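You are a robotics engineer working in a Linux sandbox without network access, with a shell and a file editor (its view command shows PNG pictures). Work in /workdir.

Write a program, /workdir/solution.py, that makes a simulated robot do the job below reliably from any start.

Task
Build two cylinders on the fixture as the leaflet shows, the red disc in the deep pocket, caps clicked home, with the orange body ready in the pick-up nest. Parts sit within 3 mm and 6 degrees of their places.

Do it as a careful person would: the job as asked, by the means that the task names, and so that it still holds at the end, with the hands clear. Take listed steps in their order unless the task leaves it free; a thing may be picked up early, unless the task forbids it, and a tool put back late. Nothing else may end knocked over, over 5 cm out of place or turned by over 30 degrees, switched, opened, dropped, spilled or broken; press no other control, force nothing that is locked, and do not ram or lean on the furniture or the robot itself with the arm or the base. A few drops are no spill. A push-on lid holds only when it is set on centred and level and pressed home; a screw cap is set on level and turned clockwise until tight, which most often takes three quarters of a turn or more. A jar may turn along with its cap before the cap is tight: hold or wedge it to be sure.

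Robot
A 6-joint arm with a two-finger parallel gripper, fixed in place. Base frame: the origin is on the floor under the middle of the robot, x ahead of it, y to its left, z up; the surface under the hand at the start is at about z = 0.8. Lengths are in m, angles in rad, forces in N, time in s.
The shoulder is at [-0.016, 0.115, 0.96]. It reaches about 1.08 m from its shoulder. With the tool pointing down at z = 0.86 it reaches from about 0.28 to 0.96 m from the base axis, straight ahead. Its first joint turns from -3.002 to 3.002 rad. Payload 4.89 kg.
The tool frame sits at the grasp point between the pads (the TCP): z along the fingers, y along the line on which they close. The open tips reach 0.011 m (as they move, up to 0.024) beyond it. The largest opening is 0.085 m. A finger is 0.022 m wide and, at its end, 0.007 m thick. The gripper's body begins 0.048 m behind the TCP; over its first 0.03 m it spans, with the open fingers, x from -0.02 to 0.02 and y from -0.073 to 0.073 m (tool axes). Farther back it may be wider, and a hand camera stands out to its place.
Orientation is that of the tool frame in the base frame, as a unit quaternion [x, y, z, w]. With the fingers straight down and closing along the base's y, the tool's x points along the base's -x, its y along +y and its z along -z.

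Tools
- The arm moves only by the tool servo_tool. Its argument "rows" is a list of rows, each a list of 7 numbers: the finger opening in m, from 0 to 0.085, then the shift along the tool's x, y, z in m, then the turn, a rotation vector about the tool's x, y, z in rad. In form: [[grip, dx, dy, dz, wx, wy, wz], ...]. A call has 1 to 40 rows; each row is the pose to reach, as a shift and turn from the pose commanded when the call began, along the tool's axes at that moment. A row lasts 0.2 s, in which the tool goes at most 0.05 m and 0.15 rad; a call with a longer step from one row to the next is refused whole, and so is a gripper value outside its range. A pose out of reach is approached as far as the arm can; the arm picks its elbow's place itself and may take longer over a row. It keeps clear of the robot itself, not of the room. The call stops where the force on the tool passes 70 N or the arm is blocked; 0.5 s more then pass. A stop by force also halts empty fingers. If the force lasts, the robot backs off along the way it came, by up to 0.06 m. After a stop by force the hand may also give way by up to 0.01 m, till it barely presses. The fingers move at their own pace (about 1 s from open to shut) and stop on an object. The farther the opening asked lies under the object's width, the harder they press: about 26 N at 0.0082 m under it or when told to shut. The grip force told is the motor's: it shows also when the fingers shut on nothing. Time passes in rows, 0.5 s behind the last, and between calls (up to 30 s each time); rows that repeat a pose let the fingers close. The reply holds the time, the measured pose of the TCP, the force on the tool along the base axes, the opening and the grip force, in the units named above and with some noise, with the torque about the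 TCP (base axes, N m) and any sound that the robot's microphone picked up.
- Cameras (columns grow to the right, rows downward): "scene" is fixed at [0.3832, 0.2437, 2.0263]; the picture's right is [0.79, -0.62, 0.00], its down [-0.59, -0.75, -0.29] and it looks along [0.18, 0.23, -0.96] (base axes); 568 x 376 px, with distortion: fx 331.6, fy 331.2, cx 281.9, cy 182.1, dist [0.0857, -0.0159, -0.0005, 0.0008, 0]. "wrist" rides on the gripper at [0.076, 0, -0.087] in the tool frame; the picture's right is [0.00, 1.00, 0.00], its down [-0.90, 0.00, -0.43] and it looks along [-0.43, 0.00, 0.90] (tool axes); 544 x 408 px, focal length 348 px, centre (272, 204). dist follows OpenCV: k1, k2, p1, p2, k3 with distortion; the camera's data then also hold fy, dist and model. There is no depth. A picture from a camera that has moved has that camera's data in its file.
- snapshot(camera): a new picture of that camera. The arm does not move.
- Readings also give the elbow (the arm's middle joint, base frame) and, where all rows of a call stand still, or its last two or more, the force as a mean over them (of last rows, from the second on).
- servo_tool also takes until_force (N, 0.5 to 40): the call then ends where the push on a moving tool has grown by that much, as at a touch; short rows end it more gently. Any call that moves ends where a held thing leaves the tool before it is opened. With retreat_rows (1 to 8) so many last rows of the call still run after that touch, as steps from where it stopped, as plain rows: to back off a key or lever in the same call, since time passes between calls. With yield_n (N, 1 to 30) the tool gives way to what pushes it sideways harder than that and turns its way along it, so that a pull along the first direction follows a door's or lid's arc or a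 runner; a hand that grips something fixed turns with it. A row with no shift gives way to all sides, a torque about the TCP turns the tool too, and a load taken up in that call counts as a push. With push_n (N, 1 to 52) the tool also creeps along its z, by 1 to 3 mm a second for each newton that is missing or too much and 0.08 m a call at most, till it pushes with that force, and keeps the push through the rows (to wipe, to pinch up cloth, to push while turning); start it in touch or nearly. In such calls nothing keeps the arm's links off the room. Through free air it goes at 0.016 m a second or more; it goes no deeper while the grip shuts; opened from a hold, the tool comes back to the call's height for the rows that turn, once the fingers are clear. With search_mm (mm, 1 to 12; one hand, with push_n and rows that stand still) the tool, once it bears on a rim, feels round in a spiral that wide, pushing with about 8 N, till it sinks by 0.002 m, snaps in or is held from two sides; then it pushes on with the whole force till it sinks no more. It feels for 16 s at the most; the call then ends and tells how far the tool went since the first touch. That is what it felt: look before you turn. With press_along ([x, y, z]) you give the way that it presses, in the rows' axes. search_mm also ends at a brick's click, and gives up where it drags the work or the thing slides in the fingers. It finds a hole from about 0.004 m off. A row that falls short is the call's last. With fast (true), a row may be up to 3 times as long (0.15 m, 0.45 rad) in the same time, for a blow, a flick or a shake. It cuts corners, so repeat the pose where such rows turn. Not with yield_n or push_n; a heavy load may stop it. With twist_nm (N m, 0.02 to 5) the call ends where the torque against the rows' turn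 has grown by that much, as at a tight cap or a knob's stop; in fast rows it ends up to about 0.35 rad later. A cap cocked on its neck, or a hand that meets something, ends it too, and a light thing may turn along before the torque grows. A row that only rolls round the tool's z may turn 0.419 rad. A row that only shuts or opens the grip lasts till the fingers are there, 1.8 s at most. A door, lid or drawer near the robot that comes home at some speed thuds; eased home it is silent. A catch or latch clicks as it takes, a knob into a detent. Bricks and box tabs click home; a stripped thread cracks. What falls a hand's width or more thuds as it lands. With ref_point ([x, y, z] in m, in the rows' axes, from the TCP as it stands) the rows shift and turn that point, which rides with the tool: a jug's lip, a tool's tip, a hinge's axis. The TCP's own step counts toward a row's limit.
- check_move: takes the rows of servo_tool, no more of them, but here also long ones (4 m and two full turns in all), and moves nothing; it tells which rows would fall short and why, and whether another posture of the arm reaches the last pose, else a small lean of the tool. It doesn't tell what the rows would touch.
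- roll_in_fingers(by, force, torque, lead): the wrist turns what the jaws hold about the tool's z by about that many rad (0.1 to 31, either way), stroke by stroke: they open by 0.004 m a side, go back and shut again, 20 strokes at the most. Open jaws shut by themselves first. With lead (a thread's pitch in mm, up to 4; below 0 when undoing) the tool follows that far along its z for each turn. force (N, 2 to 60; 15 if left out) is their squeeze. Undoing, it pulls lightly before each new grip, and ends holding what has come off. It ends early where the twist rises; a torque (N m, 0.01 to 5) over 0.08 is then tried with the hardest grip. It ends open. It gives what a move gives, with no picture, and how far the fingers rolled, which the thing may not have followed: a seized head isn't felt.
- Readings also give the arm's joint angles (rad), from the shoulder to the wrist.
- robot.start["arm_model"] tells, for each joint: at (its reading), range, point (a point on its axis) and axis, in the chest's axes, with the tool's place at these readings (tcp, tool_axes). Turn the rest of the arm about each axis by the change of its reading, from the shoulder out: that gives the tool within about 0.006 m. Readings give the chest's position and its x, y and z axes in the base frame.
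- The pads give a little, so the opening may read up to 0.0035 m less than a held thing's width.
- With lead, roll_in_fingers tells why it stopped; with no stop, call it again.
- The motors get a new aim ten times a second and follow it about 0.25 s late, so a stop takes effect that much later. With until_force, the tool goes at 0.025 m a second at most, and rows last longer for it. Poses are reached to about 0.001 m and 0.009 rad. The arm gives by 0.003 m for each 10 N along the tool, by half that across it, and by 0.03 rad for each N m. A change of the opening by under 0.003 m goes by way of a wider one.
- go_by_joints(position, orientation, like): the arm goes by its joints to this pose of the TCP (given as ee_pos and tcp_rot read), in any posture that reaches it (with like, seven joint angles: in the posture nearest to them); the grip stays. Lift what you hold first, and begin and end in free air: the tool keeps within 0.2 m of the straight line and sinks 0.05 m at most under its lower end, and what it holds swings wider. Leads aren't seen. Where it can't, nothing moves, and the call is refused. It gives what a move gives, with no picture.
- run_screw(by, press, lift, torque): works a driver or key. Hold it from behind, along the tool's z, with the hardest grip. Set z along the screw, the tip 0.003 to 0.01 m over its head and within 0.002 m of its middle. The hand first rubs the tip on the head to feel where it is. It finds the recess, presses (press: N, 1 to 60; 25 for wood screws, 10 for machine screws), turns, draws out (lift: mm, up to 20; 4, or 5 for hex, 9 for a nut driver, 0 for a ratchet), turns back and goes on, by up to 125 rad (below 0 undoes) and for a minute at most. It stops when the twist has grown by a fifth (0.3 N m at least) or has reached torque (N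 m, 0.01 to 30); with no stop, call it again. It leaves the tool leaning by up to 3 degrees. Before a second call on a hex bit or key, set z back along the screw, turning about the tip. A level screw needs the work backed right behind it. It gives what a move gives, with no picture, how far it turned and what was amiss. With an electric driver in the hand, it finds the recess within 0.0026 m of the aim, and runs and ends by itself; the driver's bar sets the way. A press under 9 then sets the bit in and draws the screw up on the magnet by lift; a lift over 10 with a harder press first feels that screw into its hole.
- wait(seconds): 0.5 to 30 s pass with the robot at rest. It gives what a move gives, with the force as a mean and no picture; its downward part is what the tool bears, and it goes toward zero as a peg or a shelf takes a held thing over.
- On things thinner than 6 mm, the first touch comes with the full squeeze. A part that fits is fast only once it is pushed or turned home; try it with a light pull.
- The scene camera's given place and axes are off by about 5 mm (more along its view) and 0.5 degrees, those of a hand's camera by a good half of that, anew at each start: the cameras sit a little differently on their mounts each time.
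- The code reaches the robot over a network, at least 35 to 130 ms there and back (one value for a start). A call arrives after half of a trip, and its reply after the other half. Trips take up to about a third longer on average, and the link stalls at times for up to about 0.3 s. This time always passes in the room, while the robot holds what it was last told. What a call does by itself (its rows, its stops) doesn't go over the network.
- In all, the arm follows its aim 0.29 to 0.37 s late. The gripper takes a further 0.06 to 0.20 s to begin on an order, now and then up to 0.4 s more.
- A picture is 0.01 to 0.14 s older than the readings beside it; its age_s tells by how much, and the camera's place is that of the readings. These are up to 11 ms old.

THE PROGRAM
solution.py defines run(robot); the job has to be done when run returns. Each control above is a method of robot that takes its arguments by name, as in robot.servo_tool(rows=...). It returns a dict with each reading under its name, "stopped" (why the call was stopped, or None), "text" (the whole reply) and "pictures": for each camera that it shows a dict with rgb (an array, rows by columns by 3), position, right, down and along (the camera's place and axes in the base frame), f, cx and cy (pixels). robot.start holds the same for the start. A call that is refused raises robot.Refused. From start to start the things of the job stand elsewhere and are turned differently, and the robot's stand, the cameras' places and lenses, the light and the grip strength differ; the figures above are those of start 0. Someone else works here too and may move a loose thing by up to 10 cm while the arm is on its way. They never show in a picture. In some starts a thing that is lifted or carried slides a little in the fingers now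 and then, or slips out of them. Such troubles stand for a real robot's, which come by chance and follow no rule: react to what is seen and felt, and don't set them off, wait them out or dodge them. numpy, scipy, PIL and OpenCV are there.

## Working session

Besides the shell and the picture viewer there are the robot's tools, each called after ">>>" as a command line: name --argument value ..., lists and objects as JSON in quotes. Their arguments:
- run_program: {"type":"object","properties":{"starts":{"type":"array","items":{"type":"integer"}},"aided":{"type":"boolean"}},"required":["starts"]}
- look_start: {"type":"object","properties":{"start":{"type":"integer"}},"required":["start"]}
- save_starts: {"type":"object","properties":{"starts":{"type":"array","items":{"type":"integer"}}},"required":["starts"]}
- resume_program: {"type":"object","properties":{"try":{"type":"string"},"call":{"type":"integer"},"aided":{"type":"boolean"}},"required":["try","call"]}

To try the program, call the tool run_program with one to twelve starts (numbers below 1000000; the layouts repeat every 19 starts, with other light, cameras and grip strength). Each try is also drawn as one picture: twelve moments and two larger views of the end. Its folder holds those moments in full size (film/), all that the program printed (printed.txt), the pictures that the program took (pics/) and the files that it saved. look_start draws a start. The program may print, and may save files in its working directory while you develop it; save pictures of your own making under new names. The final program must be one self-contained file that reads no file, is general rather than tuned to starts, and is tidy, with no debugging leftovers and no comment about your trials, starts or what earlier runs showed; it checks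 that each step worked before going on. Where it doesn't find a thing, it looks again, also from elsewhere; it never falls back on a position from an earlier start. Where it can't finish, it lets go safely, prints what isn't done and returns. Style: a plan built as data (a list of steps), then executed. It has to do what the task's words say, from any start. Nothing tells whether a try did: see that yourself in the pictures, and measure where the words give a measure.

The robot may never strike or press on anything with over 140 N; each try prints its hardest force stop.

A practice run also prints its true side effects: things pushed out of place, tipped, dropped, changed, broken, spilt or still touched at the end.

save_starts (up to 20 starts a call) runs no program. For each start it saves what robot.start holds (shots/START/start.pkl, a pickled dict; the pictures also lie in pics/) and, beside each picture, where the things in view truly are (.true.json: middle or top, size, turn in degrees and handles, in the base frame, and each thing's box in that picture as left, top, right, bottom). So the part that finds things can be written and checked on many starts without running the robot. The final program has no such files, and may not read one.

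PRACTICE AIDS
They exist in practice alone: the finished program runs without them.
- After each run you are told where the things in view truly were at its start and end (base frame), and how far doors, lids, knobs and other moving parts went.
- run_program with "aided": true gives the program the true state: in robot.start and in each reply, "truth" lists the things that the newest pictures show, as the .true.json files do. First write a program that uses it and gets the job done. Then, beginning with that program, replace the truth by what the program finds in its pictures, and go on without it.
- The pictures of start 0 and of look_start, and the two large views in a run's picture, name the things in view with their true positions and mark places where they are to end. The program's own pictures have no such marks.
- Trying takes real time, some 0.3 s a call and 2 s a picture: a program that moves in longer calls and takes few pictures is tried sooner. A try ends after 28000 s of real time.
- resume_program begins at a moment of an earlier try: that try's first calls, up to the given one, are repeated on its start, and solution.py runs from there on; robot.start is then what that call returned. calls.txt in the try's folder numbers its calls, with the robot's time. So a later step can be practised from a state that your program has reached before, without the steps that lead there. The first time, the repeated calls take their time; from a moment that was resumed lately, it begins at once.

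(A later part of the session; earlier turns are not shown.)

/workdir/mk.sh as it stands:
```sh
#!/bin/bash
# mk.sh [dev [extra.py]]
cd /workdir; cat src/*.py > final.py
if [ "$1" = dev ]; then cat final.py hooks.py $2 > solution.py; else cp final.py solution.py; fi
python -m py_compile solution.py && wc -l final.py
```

```bash
cd /workdir && cat src/c_find.py
```

```text
# ---------------------------------------------------------------- finding the station

def rigid_fit(nominal, seen, z):
    """The level frame at the height z that lays the nominal places best on the seen ones."""
    nominal, seen = (np.array(points)[:, :2] @ (1, 1j) for points in (nominal, seen))
    spin = np.vdot(nominal - nominal.mean(), seen - seen.mean())
    origin = seen.mean() - spin / abs(spin) * nominal.mean()
    return Pose(np.array([origin.real, origin.imag, z]), turn(UP, np.degrees(np.angle(spin))))


def match_station(view, tolerance, least):
    """The station's frame, from the pattern of at least so many coloured parts in a view, or None."""
    pairs = [(index, place) for index, step in enumerate(LANDMARKS)
             for place, size in view.blobs(step.kind, step.home[2] + step.kind.height / 2) if 18 < size < 70]
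    homes = np.array([step.home for step in LANDMARKS], float)
    best, best_merit = None, least - 1
    for (i, a), (j, b) in combinations(pairs, 2):
        if i == j or abs(apart(a, b) - apart(homes[i], homes[j])) > tolerance:
            continue
        expected = rigid_fit(homes[[i, j]], [a, b], 0).outward(homes)
        nearest = {index: place for index, place in sorted(pairs, key=lambda pair: -apart(pair[1], expected[pair[0]]))
                   if apart(place, expected[index]) < tolerance}
        merit = sum(1 - 0.3 * apart(place, expected[index]) / tolerance for index, place in nearest.items())
        if merit > best_merit:
            best, best_merit = rigid_fit(homes[list(nearest)], list(nearest.values()), 0), merit
    return view.frame.carrying(best) if best else None


def calibrate(views, parts):
    """How the hand camera sits on its mount, from views of the same upright parts from many sides.

    Returns the mount, the parts at their measured places, and the typical miss in pixels.
    """
    frame, mount = views[0].frame, np.zeros(6)
    tops = np.array([part.at(part.kind.height) for part in parts])
    spread = np.array([4, 4, 4, 0.01, 0.01, 0.01])
    for reach in (15, 3, 0):
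        sightings = []
        for view, (index, part) in product(views, enumerate(parts)):
            guess = Part(part.kind, tops[index] - part.kind.height * UP)
            if view.shows(guess):
                found = refine([view], scan([view], guess, reach) if reach else guess)
                if found.fit > 0.55:
                    sightings.append((view, index, view.pixels(found.at(part.kind.height))))

        def misses(values):
            for view in views:
                view.set_camera(frame, values[:6] * spread)
            places = values[6:].reshape(-1, 3)
            heights = places[:, 2] - [part.at(part.kind.height)[2] for part in parts]
            return np.concatenate([np.ravel([view.pixels(places[index]) - pixel for view, index, pixel in sightings]),
                                   0.2 * values[:6], heights - heights.mean(), 0.01 * (places - tops).ravel()])

        solution = least_squares(misses, np.append(mount / spread, tops), loss="soft_l1", f_scale=0.4)
        miss = np.median(np.abs(misses(solution.x)[:2 * len(sightings)])) if len(sightings) > 12 else np.inf
        mount, tops = solution.x[:6] * spread, solution.x[6:].reshape(-1, 3)
    return mount, [Part(part.kind, top - part.kind.height * UP) for part, top in zip(parts, tops)], miss


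def outline_of(lines, circles, z):
    """Points along level lines and circles, with their tangents."""
    points, tangents = [], []
    for line in lines:
        for a, b in zip(line, line[1:]):
            points.append(np.linspace((*a, z), (*b, z), int(apart(a, b) / 1.5) + 2)[1:-1])
            tangents.append(np.tile(unit((b[0] - a[0], b[1] - a[1], 0)), (len(points[-1]), 1)))
    for x, y, radius in circles:
        ring, outward = circle(np.array([x, y, z]), radius, spacing=1)
        points.append(ring)
        tangents.append(np.cross(UP, outward))
    return np.concatenate(points), np.concatenate(tangents)


def fit_outline(views, outline, reach):
    """The shift that lays an outline on the edges in the pictures, and how well it fits there."""
    points, tangents = outline_of(*outline)
    shift = np.zeros(3)
    for shifts, width in ((grid(reach, 0.8, *LEVEL), 1.5), (grid(1.5, 0.5, *AXES), 1), (grid(0.4, 0.1, *AXES), 1)):
        total = 0
        for view in views:
            normals = view.normals(points, tangents)
            total = total + line_score(view, WHITE.tint, points + shift + shifts[:, None], normals, width)
        shift = shift + shifts[np.argmax(total)]
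    return shift, float(total.max()) / len(views)


# ---------------------------------------------------------------- finding a part that isn't where it was

def newly_seen(view, earlier):
    """Where a picture differs from an earlier one that was taken from there, from 0 to 1."""
    size = view.rgb.shape[1::-1]
    corners = np.array(list(product((0.2, 0.8), repeat=2))) * size
    before = earlier.pixels([view.on_level(corner, 15) for corner in corners])
    warp = cv2.getPerspectiveTransform(before.astype(np.float32), corners.astype(np.float32))
    old = cv2.warpPerspective(earlier.rgb, warp, size, borderMode=cv2.BORDER_REPLICATE)
    old *= np.median((view.rgb + 1) / (old + 1), axis=(0, 1))
    near = np.ones((3, 3))
    change = np.maximum(view.rgb - cv2.dilate(old, near), cv2.erode(old, near) - view.rgb).max(2)
    return np.clip((change - 5) / 10, 0, 1)


def likely_places(views, maps, kind, places):
    """Those of the places that the maps of the views agree on best, with the best one first."""
    total, count = 0, 0
    for view, weights in zip(views, maps):
        radius = kind.radius * view.focal[0] / view.camera.place[2]
        near, around = (cv2.GaussianBlur(weights * view.free, (0, 0), share * radius) for share in (0.5, 2))
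        pixels = view.pixels(places)
        seen = sample(view.free, pixels) * ~view.screened(places)
        total = total + seen * np.sqrt(sample(near - around, pixels).clip(0))
        count = count + seen
    merit, places, found = (total / (count + 0.7)).ravel(), places.reshape(-1, 3), []
    while len(found) < 5 and merit.max() > 0.2:
        found.append(places[np.argmax(merit)])
        merit[np.linalg.norm(places - found[-1], axis=1) < 2.5 * kind.radius + 10] = 0
    return found


def block(low, high, step):
    """Places that fill a box, as rows of a table."""
    places = np.stack(np.meshgrid(*(np.arange(a, b + step, step) for a, b in zip(low, high))), -1)
    return places.reshape(len(places), -1, 3).astype(float)


def face_score(views, part):
    """How clearly the edges inside the outline are seen, which tell a part's top from its underside."""
    total = 0
    for view in views:
        edges = part_edges(view, part)
        inner = edges.only(~edges.outline).shifted(grid(0.5, 0.5, *LEVEL))
        total += (line_score(view, part.kind.tint, inner.points, inner.normals, 1).max() - 0.2) * len(inner.normals)
    return total


def coil_score(views, part):
    """How well the lines within a part's outline run round its axis, as the coils of a spring do."""
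    rings = [circle(part.at(height), part.kind.radius - 0.7, part.axis) for height in np.arange(2, part.kind.height, 2)]
    points, outward = (np.concatenate(column) for column in zip(*rings))
    tangents = np.cross(part.axis, outward)
    return np.mean([line_score(view, part.kind.tint, points[None], view.normals(points, tangents), 1)
                    for view in views])


def fit_any_pose(views, kind, middle):
    """The best fit for a part that may stand, lie or lean in any way near this place."""
    def merit(part):
        sunk = max(-2 - part.rims[:, 2].min(), 0)
        return part.fit + (1.5 * coil_score(views, part) - 0.04 * sunk if kind is SPRING else 0)

    upright = Part(kind, middle - kind.height / 2 * UP)
    one_way = kind.stack[0][0] > kind.stack[-1][0]
    axes = [turn(UP, heading) @ turn((0, 1, 0), tilt) @ UP
            for tilt, step in ((0, 360), (25, 45), (50, 30), (75, 20), (90, 15), (108, 15), (135, 30), (180, 360))
            for heading in range(0, 360, step) if one_way or tilt < 90 or (tilt == 90 and heading < 180)]
    shifts = grid(6, 1.5, *AXES) * (1, 1, 2)
    fits = sorted((best_shift(views, upright.turned(axis), shifts, outline_score) for axis in axes), key=merit)[-4:]
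    best = max(fits + [polish(views, part, outline_score) for part in fits], key=merit)
    ways = [polish(views, best.turned(side * best.axis), edge_score) for side in ((1, -1) if kind.rings else (1,))]
    best = max(ways, key=lambda part: face_score(views, part))
    if not (one_way or kind.rings) and best.tilt > 90:
        best = best.turned(-best.axis)
    return best_shift(views, best, np.zeros((1, 3)), outline_score)


def polish(views, part, score, angles=(12, 6, 3, 1.5)):
    """Turns and shifts a part in ever smaller steps for as long as its fit improves."""
    for angle in angles:
        shifts = grid(angle / 4, angle / 8, *AXES)
        part = best_shift(views, part, shifts, score)
        for _ in range(4):
            tries = [best_shift(views, part.turned(turn(pivot, side * angle) @ part.axis), shifts, score)
                     for pivot in across(part.axis) for side in (1, -1)]
            best = max(tries, key=lambda other: other.fit)
            if best.fit <= part.fit:
                break
            part = best
    return part


def gleam_in_bore(views, kind, body):
    """How clearly the top of a piston or spring shows in the bore of a body, from 0 to 1."""
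    height, bright, *dark = kind.gleam
    _, outward = circle(np.zeros(3), 7)
    middles = body.at(height) + np.concatenate([grid(3, 0.5, *LEVEL) + rise * UP for rise in range(-2, 5)])
    total = 0
    for view in views:
        lustre = np.maximum(view.coloured(kind) * view.tinted(kind.tint), 120 * view.highlights)
        light, *beside = (sample(lustre, view.pixels(middles[:, None] + radius * outward))
                          for radius in (bright, *dark))
        total = total + ((light - np.mean(beside, 0)) / (light + 15)).mean(1)
    return float(total.max()) / len(views)
```

```bash
cd /workdir && cat src/d_arm.py src/e_grasp.py
```

```text
# ---------------------------------------------------------------- the arm

class Trouble(Exception):
    """Something didn't go as planned."""


class Slip(Trouble):
    """The held part has left the fingers."""


class Arm:
    """Moves the hand in the station's frame and keeps track of the pose that it was told."""

    def __init__(self, robot):
        self.robot, self.reading = robot, robot.start
        self.frame = Pose(TABLE_HEIGHT * UP, AXES)
        self.mount = np.zeros(6)
        self.told = self.tool
        self.opening = 85
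        self.held = None        # the part in the fingers, in the tool's axes
        self.clicked = False    # whether a cap was heard to click home

    @property
    def tool(self):
        return Pose(1000 * np.array(self.reading["ee_pos"]), Rotation.from_quat(self.reading["tcp_rot"]).as_matrix())

    @property
    def pose(self):
        return self.tool.seen_from(self.frame)

    @property
    def aim(self):
        return self.told.seen_from(self.frame)

    @property
    def width(self):
        return 1000 * self.reading["width"]

    def look(self, camera="wrist"):
        picture = self.robot.snapshot(camera=camera)["pictures"][camera]
        if camera == "wrist":
            return View(picture, self.frame, self.mount, self.tool, self.width)
        return View(picture, self.frame)

    def send(self, poses, **options):
        """One call through the poses. Tells whether it ran to its end."""
        steps = [pose.seen_from(self.aim) for pose in poses]
        rows = [[self.opening / 1000, *(step.place / 1000), *Rotation.from_matrix(step.axes).as_rotvec()]
                for step in steps]
        try:
            self.reading = self.robot.servo_tool(rows=np.array(rows).tolist(), **options)
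        except self.robot.Refused as refusal:
            raise Trouble(f"a move was refused ({refusal})") from refusal
        self.clicked |= "heard: snap" in self.reading["text"]
        stopped, end = self.reading["stopped"], self.frame.carrying(poses[-1])
        if not stopped:
            self.told = end
        elif "row's line" in stopped:
            way = unit(end.place - self.told.place)
            self.told = Pose(self.told.place + way * (way @ (self.tool.place - self.told.place)), end.axes)
        else:
            self.told = self.tool
        if self.held and (self.width < 3 or "left the tool" in (stopped or "")):
            name, self.held = self.held.kind.name, None
            raise Slip(f"the {name} slipped out of the fingers")
        return not stopped

    def follow(self, poses, pace=35, rest=3, **options):
        """Goes through the poses in straight lines, by at most the pace in each row."""
        corners = [np.append(pose.place, hand_angles(pose)) for pose in (self.aim, *poses)]
        path = []
        for a, b in zip(corners, corners[1:]):
            count = int(max(np.linalg.norm(b[:3] - a[:3]) / pace, np.abs(b[3:] - a[3:]).sum() / 7)) + 1
            path += [hand(values[:3], *values[3:]) for values in np.linspace(a, b, count + 1)[1:]]
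        stretches = [path[first:first + 22] for first in range(0, len(path), 22)]
        stretches[-1] += path[-1:] * rest
        return all(self.send(stretch, **options) for stretch in stretches)

    def go(self, *poses, pace=35):
        """Goes through free air and makes sure that the hand has arrived."""
        if not self.follow(poses, pace):
            raise Trouble("the arm was stopped on its way")
        for allowed in (1, 1, 1, 3):
            miss = self.pose.seen_from(poses[-1])
            if max(np.linalg.norm(miss.place) / 6, Rotation.from_matrix(miss.axes).magnitude() / 0.025) < allowed:
                return
            self.told = self.tool
            self.follow(poses[-1:], 15)
        raise Trouble("a pose is out of reach")

    def shift(self, way, pace=10, **options):
        """Moves by so much from the pose told. Tells whether it got there without a stop."""
        return self.follow([self.aim.shifted(way)], pace, rest=2, **options)

    def settle(self, point, target, tolerance):
        """Brings a point that rides with the tool onto the target, going by the measured pose."""
        for _ in range(5):
            miss = target - self.pose.outward(point)
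            if np.hypot(miss[0], miss[1]) < tolerance and abs(miss[2]) < tolerance + 0.5:
                return
            self.shift(miss * np.clip(0.2 + 0.25 * np.linalg.norm(miss), 0.4, 0.9))
        if np.linalg.norm(target - self.pose.outward(point)) > 2.5:
            raise Trouble("the hand didn't settle")

    def lower(self, depth, force, pace=1):
        """Goes down by the depth at most. Tells whether it touched something with that force."""
        return not self.shift(-depth * UP, max(pace, depth / 20), until_force=force)

    def grip(self, opening):
        self.opening = min(opening, 85)
        self.send([self.aim] * 4)

    def release(self, spare=7):
        """Opens the fingers by so much beyond what they hold."""
        self.held, opening = None, self.width + spare + 1
        for _ in range(3):
            self.grip(opening)
            if self.width > self.opening - 3:
                return
        raise Trouble("the fingers didn't open")

    def rise(self):
        """Goes straight up to where the empty hand is clear of everything."""
        way = TRAVEL_HEIGHT - self.aim.place[2]
        if way > 10:
            self.follow([self.aim.shifted(20 * UP), self.aim.shifted(max(way, 20) * UP)], 18, rest=1)

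    def travel(self, pose, opening=85):
        """Takes the empty hand to a pose, by way of the travel height."""
        self.rise()
        self.opening = opening
        self.go(*([pose.shifted((TRAVEL_HEIGHT - pose.place[2]) * UP)] if pose.place[2] < TRAVEL_HEIGHT else []), pose)

    def look_from(self, pose):
        self.travel(pose)
        return self.look()


# ---------------------------------------------------------------- planning a grasp

YAW_RANGE = (-85, 195)
PITCH_RANGE = (-40, 70)


@dataclass(frozen=True)
class Grasp:
    """A pose of the tool at a part, the opening on the way there and the width that the fingers will meet."""

    pose: Pose
    opening: float
    width: float
    sure: bool      # whether it is known how the part will sit in the fingers
    cost: float


def hand_points(opening):
    """Points on the outside of the fingers, the gripper, the camera and the wrist, in the tool's axes."""
    half, tip = opening / 2, fingertip(opening)
    points = [(x, side * (half + share * thickness), tip - back)
              for back, thickness in ((0, 7), (8, 8), (17, 13), (27, 18), (38, 22), (55, 32))
              for x, share, side in product(np.linspace(-11, 11, 7), (0, 0.5, 1), (1, -1))]
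    points += product((-20, 0, 20), np.linspace(-1, 1, 15) * (60 + 0.15 * opening), (-48, -78))
    points += product((55, 75, 95), np.linspace(-40, 40, 6), (-77,))
    wrist = [circle(-back * UP, radius, UP, 20)[0] for back, radius in ((85, 38), (160, 45), (242, 65))]
    return np.concatenate([points, *wrist])


class Ground:
    """The height over the table of some boxes and parts."""

    def __init__(self, boxes, parts):
        self.boxes = np.array(list(boxes), float)
        self.discs = np.array([(*part.at((bottom + top) / 2)[:2], radius,
                                part.at(top)[2] if part.tilt < 5 else part.rims[:, 2].max())
                               for part in parts for radius, bottom, top in part.kind.stack]).reshape(-1, 4)

    def clearance(self, points, margin):
        """How high the lowest of the points is over the ground, with everything made wider by the margin."""
        x, y = points[:, :1], points[:, 1:2]
        left, right, front, back, top = self.boxes.T
        boxes = top * ((x > left - margin) & (x < right + margin) & (y > front - margin) & (y < back + margin))
        middle_x, middle_y, radius, top = self.discs.T
        discs = top * (np.hypot(x - middle_x, y - middle_y) < radius + margin)
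        return float((points[:, 2] - np.concatenate([boxes, discs], 1).max(1)).min())


def boxes_around(place, leads=True):
    """The boxes of the hardware, but for those that this place lies in, since they are hollow there."""
    boxes = HARDWARE | LEADS if leads else HARDWARE
    return [(left, right, front, back, top) for left, right, front, back, top in boxes.values()
            if not (left < place[0] < right and front < place[1] < back and place[2] < top - 3)]


def upright_pitch(axis):
    """The pitch of the hand that brings an axis, given in the tool's axes, nearest to upright."""
    wanted = np.degrees(np.arctan2(axis[0], -axis[2]))
    return float(np.clip((wanted - np.mean(PITCH_RANGE) + 180) % 360 - 180 + np.mean(PITCH_RANGE), *PITCH_RANGE))


def grasp_options(part, ground, margin):
    """Ways to take hold of a part that keep the hand clear of the ground by the margin."""
    kind, standing = part.kind, part.tilt < 5
    core = np.array([part.at(height) for height in np.arange(0.25 + standing * kind.stack[-1][1], kind.height, 0.5)])
    heading = np.degrees(np.arctan2(part.axis[1], part.axis[0]))
    lengthwise = () if standing else np.clip((heading + np.array([-60, 120])) % 360 - 120, *YAW_RANGE)
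    yaws = [*np.arange(-75, 196, 15), *lengthwise]
    slides = np.linspace(-1, 1, 3) * 3 if standing and margin > 1 else np.arange(-12, 13, 1.5 if margin > 1 else 1)
    tip, floor = fingertip(kind.width), part.rims[:, 2].min()
    for yaw, pitch, spare in product(yaws, (0, -20, PITCH_RANGE[0]), (12, 6)):
        axes = hand((0, 0, 0), yaw, pitch).axes
        square = abs(part.axis @ axes[:, 1]) < 0.15
        if pitch and (standing or not square or part.middle[1] > -60):
            continue
        span = np.ptp(part.rims @ axes[:, 1])
        opening = min(min(span, kind.width + 4) + spare if standing else span + spare, 85)
        fingers = np.concatenate([hand_points(opening), hand_points(kind.width)])
        for along in slides:
            tips = part.at(kind.pinch) if standing else part.middle + 7 * axes[:, 2]
            pose = Pose(tips - axes @ (along, 0, tip), axes)
            points = pose.outward(fingers)
            lift = max(1.2 - ground.clearance(points, margin), 0 if standing else floor + 1 - points[:, 2].min(), 0)
            if standing and lift > (0 if margin > 1 else kind.height - kind.pinch - 3):
                continue
            pose = pose.shifted(lift * UP)
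            pinched, beside = (local[(np.abs(local[:, 0]) < 11 + slack) & (local[:, 2] < tip + slack)]
                               for local, slack in ((pose.inward(core), -1), (pose.inward(part.rims), 1.5)))
            length = len(pinched) / 2
            if length < 1.5:
                continue
            sure = square and np.abs(beside[:, 1]).max(initial=0) < kind.width / 2 + 1.5
            axis = part.axis @ axes
            righted = Part(kind, UP, hand((0, 0, 0), 0, upright_pitch(axis)).axes @ axis)
            tilt_left = righted.tilt if sure else part.tilt + 20
            cost = (0.1 * max(tilt_left - 22, 0) + 3 * (not square) + 0.02 * abs(pitch)
                    + abs(along) * (0.3 if standing else 0.05) + (spare < 10) + lift * standing - 0.3 * min(length, 10))
            yield Grasp(pose, opening, kind.width if sure else span, sure, cost)


def plan_grasp(part, others, yaw, failed):
    """The best grasp near this yaw, and unlike the ones that have failed. Tight ones are a last resort."""
    def cost(grasp):
        gaps = np.array([apart(other.pose.place, grasp.pose.place) for other in failed
                         if abs(grasp.pose.axes[:, 1] @ other.pose.axes[:, 1]) > 0.98])
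        off_yaw = abs(hand_angles(grasp.pose)[0] - yaw)
        return grasp.cost + 0.004 * off_yaw + 2 * np.sum(gaps < 20) + 4 * np.sum(gaps < 1.8)

    options = []
    for margin, leads, penalty in ((2.5, True, 0), (1, False, 5), (0, False, 9), (-1, False, 16), (-3, False, 26)):
        if options and min(map(cost, options)) < penalty - 3:
            break
        ground = Ground(boxes_around(part.middle, leads), others)
        options += [replace(grasp, cost=grasp.cost + penalty) for grasp in grasp_options(part, ground, margin)]
    if not options:
        raise Trouble(f"the fingers can't get at the {part.kind.name}")
    return min(options, key=cost)
```

```bash
cd /workdir && cat src/f_job.py
```

```text
# ---------------------------------------------------------------- the job

ATTEMPTS = 14
GOOD_FIT = 0.55


def peck_pattern():
    """Shifts to try, in the tool's x and y: rings round the aim, then along the pads, where a part can slide."""
    for radius, count in ((0, 1), (0.8, 6), (1.5, 10), (2.3, 12), (3.2, 2), (4, 2), (5, 2)):
        yield np.zeros(2)
        for angle in np.linspace(0, 2 * np.pi, count, endpoint=False):
            yield radius * np.array([np.cos(angle), np.sin(angle)])


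class Job:
    """What is known of the station and its parts, and the actions that the plan names."""

    def __init__(self, robot):
        self.arm = Arm(robot)
        self.start = self.arm.tool
        self.survey = []        # the first pictures
        self.surveyed = {}      # for each step, its part as those pictures show it
        self.parts = {}         # for each step, its part as it was last seen
        self.strayed = set()    # the steps whose part may have moved since
        self.fallen = set()     # the steps whose part has fallen at some time
        self.missed = set()     # the steps whose part was searched for in vain, so that a fainter sight will do
        self.bodies = {}        # for each site, the body in it
        self.failed = []        # grasps that didn't work

    def others(self, step):
        return [part for other, part in self.parts.items() if other is not step]

    # ------------------------------------------------------------ getting the lie of the land

    def prepare(self):
        """Finds the station and its parts."""
        for _ in range(3):
            try:
                self.find_station()
                return self.take_survey()
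            except Trouble as trouble:
                print(f"Looking again: {trouble}.")
        raise Trouble("the station wasn't found")

    def first_sight(self):
        """The station's frame roughly, from the scene camera or else from turning the hand camera about."""
        arm, views = self.arm, []
        arm.frame = Pose(TABLE_HEIGHT * UP, AXES)
        for yaw in (0, 45, 90, -45, -90):
            arm.travel(hand(arm.frame.inward(self.start.place), yaw))
            views += [arm.look("scene"), arm.look()]
            for view, tolerance in product(views[-2:], (25, 40)):
                if frame := match_station(view, tolerance, 4):
                    return frame
        for view in views:
            if frame := match_station(view, 15, 3):
                return frame
        raise Trouble("the parts rail isn't in sight")

    def find_station(self):
        """Brings the hand over the station and takes its frame from there."""
        arm = self.arm
        arm.frame = self.first_sight()
        for _ in range(4):
            frame = match_station(arm.look_from(hand(*OVERVIEW)), 15, 3)
            if frame is None:
                break
            moved, arm.frame = apart(frame.place, arm.frame.place), frame
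            if moved < 20:
                return
        raise Trouble("the parts rail isn't under the hand")

    def take_survey(self):
        """Calibrates the hand camera, ties the frame to the fixture and the nest, and places the parts."""
        arm = self.arm
        views = [arm.look_from(hand(*stop)) for stop in SURVEY]
        arm.mount, parts, miss = calibrate(views, [Part(step.kind, np.array(step.home, float)) for step in LANDMARKS])
        if miss > 0.5:
            raise Trouble("the pictures of the parts don't agree")
        rise = np.median([part.foot[2] - step.home[2] for part, step in zip(parts, LANDMARKS)])
        self.reframe(views, Pose(rise * UP, AXES))
        nominal, seen = [], []
        for outline in (FIXTURE_OUTLINE, NEST_OUTLINE):
            middle = outline_of(*outline)[0].mean(0)
            close = [view for view in views
                     if view.camera.inward(middle)[2] < 240 and view.shows(Part(CAP, middle), 0.95)]
            shift, fit = fit_outline(close, outline, 18) if close else (None, 0)
            if fit < GOOD_FIT:
                raise Trouble("the fixture or the nest wasn't recognised")
            nominal.append(middle)
            seen.append(middle + shift)
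        self.reframe(views, rigid_fit(nominal, seen, 0))
        self.survey = views
        for step in PLAN:
            guess = Part(step.kind, np.array(step.home, float))
            self.surveyed[step] = scan([view for view in views if view.shows(guess, 1)] or views[:1], guess, 27)
        self.parts = dict(self.surveyed)

    def reframe(self, views, correction):
        """Corrects the station's frame, for the arm and for the views."""
        self.arm.frame = self.arm.frame.carrying(correction)
        for view in views:
            view.set_camera(self.arm.frame, self.arm.mount)

    # ------------------------------------------------------------ finding a part

    def inspect(self, place, yaws):
        """Pictures of a place from above, with the camera on different sides of it."""
        x, y = np.clip(place[0], -400, 400), np.clip(place[1], -230, 210)
        if y > 90:
            x = np.clip(x, -235, 30)
        here = hand_angles(self.arm.aim)[0]
        order = yaws if abs(here - yaws[0]) <= abs(here - yaws[-1]) else yaws[::-1]
        return [self.arm.look_from(hand((x, y, max(TRAVEL_HEIGHT, place[2] + 85)), yaw)) for yaw in order]

    def locate(self, step):
        """The step's part as it is now: first where it was last seen, then wherever something has changed."""
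        kind, last = step.kind, self.parts[step]
        if step not in self.strayed:
            views = self.inspect(last.middle, (90, 0))
            lowest = SHALLOW.rim if apart(last.foot, SHALLOW.floor) < 3 else -np.inf
            part = refine(views, scan(views, last, 8, lowest), AXES, lowest)
            if part.fit > GOOD_FIT and abs(part.foot[2] - last.foot[2]) < 3.5:
                return replace(part, foot=np.append(part.foot[:2], last.foot[2]))
            print(f"The {kind.name} isn't where it was.")
        best = Part(kind, last.foot)
        for place in self.clues(step):
            best = max(best, self.examine(step, place), key=lambda part: part.fit)
            if best.fit > GOOD_FIT + 0.1:
                break
        if best.fit < GOOD_FIT - (0.25 if step in self.missed else 0.1):
            self.missed.add(step)
            raise Trouble(f"the {kind.name} wasn't found")
        return best

    def clues(self, step):
        """Places where the step's part may be, found by taking the first pictures again."""
        kind, last, first = step.kind, self.parts[step].middle, self.surveyed[step]
        if last[1] < -60:
            yield last
        taken = [self.surveyed[other] for other in PLAN[:PLAN.index(step)]]
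        nearest = sorted(self.survey, key=lambda view: apart(view.on_level(view.centre - (0, 40), 0), last))
        views, maps, tried = [], [], []
        for batch, reach in ((nearest[:7], 140), (nearest[7:], 330)):
            for earlier in (view for view in self.survey if view in batch):
                pose = earlier.tool.seen_from(self.arm.frame)
                view = self.arm.look_from(hand(pose.place, *hand_angles(pose)))
                views.append(view)
                maps.append(newly_seen(view, earlier) * view.covered_apart_from(kind, self.others(step))
                            * (1 if kind.hue else 0.2 + 0.8 * view.outside(taken, 41)))
            low, high = np.maximum(last[:2] - reach, (-420, -230)), np.minimum(last[:2] + reach, (420, 300))
            places = likely_places(views, maps, kind, block((*low, 4), (*high, 68), 4))
            showing = [view for view in views if view.shows(first)]
            if showing and scan(showing, first, 8).fit > GOOD_FIT:
                places.insert(0, first.middle)
            for place in places:
                if all(apart(place, other) > 10 for other in tried):
                    tried.append(place)
                    yield place
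        yield np.array(step.home) + kind.height / 2 * UP

    def examine(self, step, place):
        """The step's part in whatever pose fits best near this place."""
        kind, others = step.kind, self.others(step)
        views = self.inspect(place, (180, 90, 0))
        maps = [view.covered_apart_from(kind, others) for view in views]
        place = (likely_places(views, maps, kind, block(place - 20, place + 20, 2)) or [place])[0]
        part = fit_any_pose(views, kind, place)
        if part.tilt < (4 if kind.rings else 12):
            part = refine(views, part.turned(UP), AXES)
        if any(kind.resembles(other.kind) and np.linalg.norm(part.middle - other.middle) < 0.4 * other.kind.radius
               for other in others):
            return replace(part, fit=0)
        return part

    # ------------------------------------------------------------ taking and carrying

    def pick(self, step, part):
        """Grips the part and notes how it sits in the fingers."""
        arm, kind = self.arm, step.kind
        grasp = plan_grasp(part, self.others(step), step.site.yaw, self.failed)
        tips = fingertip(grasp.width) * UP
        target = grasp.pose.outward(tips)
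        ground = Ground(boxes_around(part.middle), [part, *self.others(step)])
        above = 8 - ground.clearance(grasp.pose.outward(hand_points(grasp.opening)), 12)
        self.failed.append(grasp)
        arm.travel(grasp.pose.shifted(above * UP), grasp.opening)
        arm.settle(tips, target + above * UP, 0.9 if grasp.cost < 4 else 0.4)
        self.confirm(part)
        if not self.reach_down(tips, target):
            raise Trouble(f"the fingers touched something above the {kind.name}")
        arm.grip(0)
        least, most = (kind.width - 4.5, kind.width + 2) if grasp.sure else (3, 80)
        if not least < arm.width < most:
            self.strayed.add(step)
            arm.grip(grasp.opening)
            raise Trouble(f"the fingers didn't close on the {kind.name} as expected")
        self.failed.pop()
        held = part.seen_from(arm.pose)
        if grasp.sure:
            held = held.turned(held.axis * (1, 0, 1))
            held = replace(held, foot=held.foot * (1, 0, 1))
        arm.held = held
        return grasp

    def reach_down(self, tips, target):
        """Lowers the fingertips to the target. Where they land on an edge, they try a little to either side."""
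        arm = self.arm
        for aside, near_enough in ((-0.6, 3), (0.6, 3), (-1.2, 4.5), (1.2, 4.5), (0, 4.5), (0, 8)):
            if not arm.lower(arm.pose.outward(tips)[2] - target[2], 5, 3):
                arm.settle(tips, target, 0.8)
                return True
            short = arm.pose.outward(tips)[2] - target[2]
            arm.shift((1 if short < near_enough else 3) * UP)
            if short < near_enough:
                return True
            arm.settle(tips, target + (short + 3) * UP + aside * arm.pose.axes[:, 0], 0.3)
        return False

    def confirm(self, part):
        """Makes sure with a last look that the part is still under the hand."""
        view = self.arm.look()
        if part.tilt < 5 and view.shows(part, 0.6):
            seen = scan([view], part, 6)
            if seen.fit < 0.3 or (seen.fit > GOOD_FIT and apart(seen.foot, part.foot) > 2.5):
                raise Trouble(f"the {part.kind.name} is no longer under the hand")

    def sight_held(self, view):
        """Looks whether the held part has slid down or turned between the pads."""
        arm = self.arm
        pose, views = arm.pose, [view]
        part, down = arm.held.carried_by(pose), pose.axes[:, 2]
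        pinched, fits = part.at((part.kind.pinch + part.kind.height) / 2), {}
        for angle in range(-24, 25, 2):
            lean = turn(pose.axes[:, 1], angle)
            guess = Part(part.kind, pinched + lean @ (part.foot - pinched), lean @ part.axis)
            rough = best_shift(views, guess, grid(10, 0.5, down), outline_score)
            fits[angle] = best_shift(views, rough, grid(1.5, 0.15, down), edge_score)
        angle = max(fits, key=lambda other: fits[other].fit)
        seen = fits[angle if abs(angle) > 3 else 0]
        if np.linalg.norm(seen.foot - part.foot) > 1.5:
            print(f"The {part.kind.name} has slid in the fingers.")
            arm.held = seen.seen_from(pose)

    def carry(self, step, goal, yaw):
        """Carries the held part low over the hardware, by way of the gate if it has to cross the duct."""
        arm = self.arm
        start, (first_yaw, pitch) = arm.aim.place, hand_angles(arm.aim)
        stops = [(start[0], start[1], first_yaw)]
        if (start[1] < 150) != (goal[1] < 150) or 30 < start[1] < 150:
            gate = np.clip(start[0] if start[1] > 30 else goal[0], *GATE)
            stops.append((gate, np.clip(start[1], 0, 165), first_yaw))
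            stops.append((gate, np.clip(goal[1], 0, 165), yaw))
        stops.append((goal[0], goal[1], yaw))
        load = np.concatenate([hand_points(arm.width), arm.held.rims])
        swept = np.concatenate([hand((x, y, 0), turned, pitch).outward(load)
                                for a, b in zip(stops, stops[1:]) for x, y, turned in np.linspace(a, b, 25)])
        ground = Ground((HARDWARE | LEADS).values(), self.others(step))
        height = max(9 - ground.clearance(swept, 5), start[2] + 10)
        self.strayed.add(step)
        if not arm.shift((height - start[2]) * UP, 12, until_force=30):
            raise Trouble(f"the {step.kind.name} is caught")
        arm.go(*(hand((x, y, height), turned, pitch) for x, y, turned in stops[1:]), pace=22)

    def lay_down(self, step, stand_up, spot=BARE_TABLE):
        """Puts the held part on the bare table, turned as near to upright as the hand allows."""
        arm = self.arm
        first_yaw, pitch = hand_angles(arm.aim)
        self.carry(step, spot, first_yaw)
        yaw = 0 if stand_up else min((0, 90, 180), key=lambda turned: (hand((0, 0, 0), turned).axes @ arm.held.axis)[0])
        arm.go(hand(arm.aim.place, yaw, pitch))
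        tilted = hand((*spot, 0), yaw, upright_pitch(arm.held.axis) if stand_up else pitch)
        load = np.concatenate([hand_points(arm.width), hand_points(arm.width + 16), arm.held.rims])
        middle = tilted.outward(arm.held.middle)
        resting = tilted.shifted((spot[0] - middle[0], spot[1] - middle[1], -tilted.outward(load)[:, 2].min()))
        arm.go(resting.shifted(22 * UP), pace=12)
        if not arm.lower(14, 4, 2):
            arm.lower(14, 3)
        self.parts[step] = arm.held.carried_by(arm.pose)
        arm.shift(0.8 * UP)
        arm.release(15)
        arm.shift(40 * UP)

    # ------------------------------------------------------------ the actions of the plan

    def bring(self, step, goal, rim):
        """Carries the held part over the goal and holds it upright above the rim."""
        arm, body = self.arm, self.bodies.get(step.site)
        self.carry(step, goal, step.site.yaw)
        view = arm.look()
        if body and view.share_in_colour(body) < 0.05:
            self.lay_down(step, True, WAITING_PLACE)
            self.start_over(step)
            raise Trouble(f"the {step.kind.name} had to wait for its body")
        if step.kind.rings:
            self.sight_held(view)
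        axes, above = hand((0, 0, 0), step.site.yaw, upright_pitch(arm.held.axis)).axes, np.append(goal[:2], rim + 10)
        arm.go(Pose(above - axes @ arm.held.foot, axes), pace=10)
        arm.settle(arm.held.foot, above, 1.2)

    def foot_height(self):
        return self.arm.pose.outward(self.arm.held.foot)[2]

    def enter(self, goal, rim, least, floor, force):
        """Lowers the held part toward the floor. If it sticks before the least depth, it is tried a little aside."""
        arm = self.arm
        if arm.lower(self.foot_height() - rim - 2.5, force, 1.5):
            rim = self.foot_height()
            arm.shift(2.5 * UP)
        for aside in peck_pattern():
            arm.settle(arm.held.foot, np.append(goal[:2] + arm.pose.axes[:2, :2] @ aside, rim + 2.5), 0.55)
            if not arm.lower(self.foot_height() - floor, force) or self.foot_height() < rim - least:
                return
            rim = max(rim, self.foot_height())
            arm.shift((rim + 2.5 - self.foot_height()) * UP)
        raise Trouble(f"the {arm.held.kind.name} doesn't go in")

    def seat(self, step):
        """Sets a body down on the floor of its site."""
        goal, rim = np.array(step.site.floor), step.site.rim
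        self.bring(step, goal, rim)
        self.enter(goal, rim, max(rim - goal[2] - 3, 1.5), goal[2] - 3, 5)
        self.let_go(step)

    def insert(self, step):
        """Lets a piston or spring go inside the bore, with the fingertips still above the body."""
        arm, body = self.arm, self.bodies[step.site]
        top = body.at(body.kind.height)
        self.bring(step, top, top[2])
        below_tips = arm.pose.outward(hand_points(arm.width))[:, 2].min() - self.foot_height()
        self.enter(top, top[2] - RECESS, 1.8, top[2] + 2 - below_tips, 3)
        self.let_go(step)

    def close(self, step):
        """Sets a cap into the body's recess. It is pressed home when it is checked."""
        arm, body = self.arm, self.bodies[step.site]
        top = body.at(body.kind.height)
        self.bring(step, top, top[2])
        arm.clicked = False
        self.enter(top, top[2] + 0.8, 2.2, top[2] - RECESS - 1, 6)
        arm.lower(self.foot_height() - top[2] + RECESS + 4, 10)
        self.let_go(step)

    def let_go(self, step):
        self.parts[step] = self.arm.held.carried_by(self.arm.pose)
        self.arm.release()
        self.arm.rise()

    # ------------------------------------------------------------ checking

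    def is_done(self, step):
        """Whether the step's part has been brought to its site and is seen to be in its place."""
        if self.arm.held or step not in self.strayed or apart(self.parts[step].foot, step.site.floor) > 45:
            return False
        return self.is_in_bore(step) if step.action == "insert" else self.is_seated(step)

    def is_in_bore(self, step):
        """Looks into the body, which has to be in its place still, for the top of a piston or spring."""
        site, body = step.site, self.bodies[step.site]
        beside = np.append(body.foot[:2] + (47, -14), TRAVEL_HEIGHT)
        views = [self.arm.look_from(hand(beside, 0)), *self.inspect(body.middle, (90,))]
        seen = refine(views, body, LEVEL, site.rim)
        if seen.fit < 0.2:
            self.start_over(step)
            return self.is_done(step)
        if seen.fit < 0.45 or gleam_in_bore(views, step.kind, body) < 0.3:
            return False
        self.bodies[site] = seen
        self.parts[step] = Part(step.kind, body.at(2))
        return True

    def is_seated(self, step):
        """Looks whether a body stands on its site's floor, or a cap on its body. A cap is also pressed home."""
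        site, kind, body = step.site, step.kind, self.bodies.get(step.site)
        foot = body.at(body.kind.height - RECESS) if body else np.array(site.floor)
        lowest = foot[2] + RECESS - 0.5 if body else site.rim
        views = self.inspect(foot, (90, 0))
        part = refine(views, scan(views, Part(kind, foot), 4, lowest), AXES, lowest)
        if part.fit < 0.45 or apart(part.foot, foot) > 3 or abs(part.foot[2] - foot[2]) > (4.5 if body else 2):
            return False
        if step in self.fallen and face_score(views, part) < face_score(views, part.turned(-UP)):
            return False
        if body and not self.press_home(step, foot + kind.height * UP):
            return False
        self.parts[step] = replace(part, foot=np.append(part.foot[:2], foot[2]))
        self.bodies.setdefault(site, self.parts[step])
        return True

    def press_home(self, step, top):
        """Presses a cap with the shut fingers, harder until it has clicked. Tells whether it then sits low enough."""
        arm, tips = self.arm, fingertip(0) * UP
        arm.travel(hand(top + (fingertip(0) + 14) * UP, step.site.yaw), 0)
        arm.grip(0)
        for force in (20, 30, 38):
            arm.settle(tips, top + 7 * UP, 1)
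            arm.lower(20, force)
            pressed = arm.pose.outward(tips)[2]
            arm.shift((top[2] + 7 - pressed) * UP)
            home = abs(pressed - top[2] - 1) < 1.5
            if home and arm.clicked:
                break
        return home

    # ------------------------------------------------------------ carrying out a step

    def attempt(self, step):
        """Fetches the step's part and either puts it in its place or, if it has fallen over, stands it up."""
        arm = self.arm
        try:
            if arm.held:
                self.lay_down(step, True)
            part = self.parts[step] = self.locate(step)
            if part.tilt < 5:
                self.strayed.discard(step)
                self.pick(step, part)
                getattr(self, step.action)(step)
            else:
                print(f"The {step.kind.name} has fallen over and is stood up again.")
                self.fallen.add(step)
                self.strayed.add(step)
                self.lay_down(step, self.pick(step, part).sure or part.tilt > 135)
        except Slip as slip:
            print(f"Trouble: {slip}.")
            self.fallen.add(step)
            self.strayed.add(step)
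            self.parts[step] = Part(step.kind, arm.pose.place * (1, 1, 0))

    def perform(self, step):
        """Tries a step until a check shows that it is done. Tells whether it came to that."""
        for action in [self.is_done] + [self.attempt, self.is_done] * ATTEMPTS:
            try:
                if action(step):
                    return True
            except Trouble as trouble:
                print(f"Trouble: {trouble}.")
        return False

    def start_over(self, step):
        """Goes through the earlier steps at this step's site again, since the body has left its pocket."""
        name = self.bodies.pop(step.site).kind.name
        print(f"The {name} has left the {step.site.name}.")
        if not all(self.perform(other) for other in PLAN[:PLAN.index(step)] if other.site is step.site):
            raise RuntimeError(f"the {name} couldn't be put back")

    def leave(self, step):
        """Lets go of what is held, on the bare table, and takes the hand away."""
        for _ in range(3):
            try:
                if self.arm.held:
                    self.lay_down(step, True)
                if self.survey:
                    self.arm.travel(hand(*OVERVIEW))
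                return
            except Trouble as trouble:
                print(f"Trouble: {trouble}.")


def run(robot):
    job, steps = Job(robot), list(PLAN)
    try:
        job.prepare()
        while steps and job.perform(steps[0]):
            print(f"Done: {steps.pop(0)}.")
    except Exception as error:
        print(f"Stopped: {error}.")
    job.leave(steps[0] if steps else None)
    print("Not done: " + "; ".join(map(str, steps)) + "." if steps else "The job is done.")
```

```bash
cd /workdir && cp -r src src_v27 && ./mk.sh && awk 'length>120' solution.py | wc -l && grep -n -i "truth\|open(\|pickle\|debug\|start 0\|trial\|imwrite\|TODO" solution.py; python -m pyflakes solution.py 2>&1 | head; md5sum solution.py final.py
```

```text
1475 final.py
0
python3.13: No module named pyflakes
cff72113569b51b29dcf6b9c6b592129  solution.py
cff72113569b51b29dcf6b9c6b592129  final.py
```

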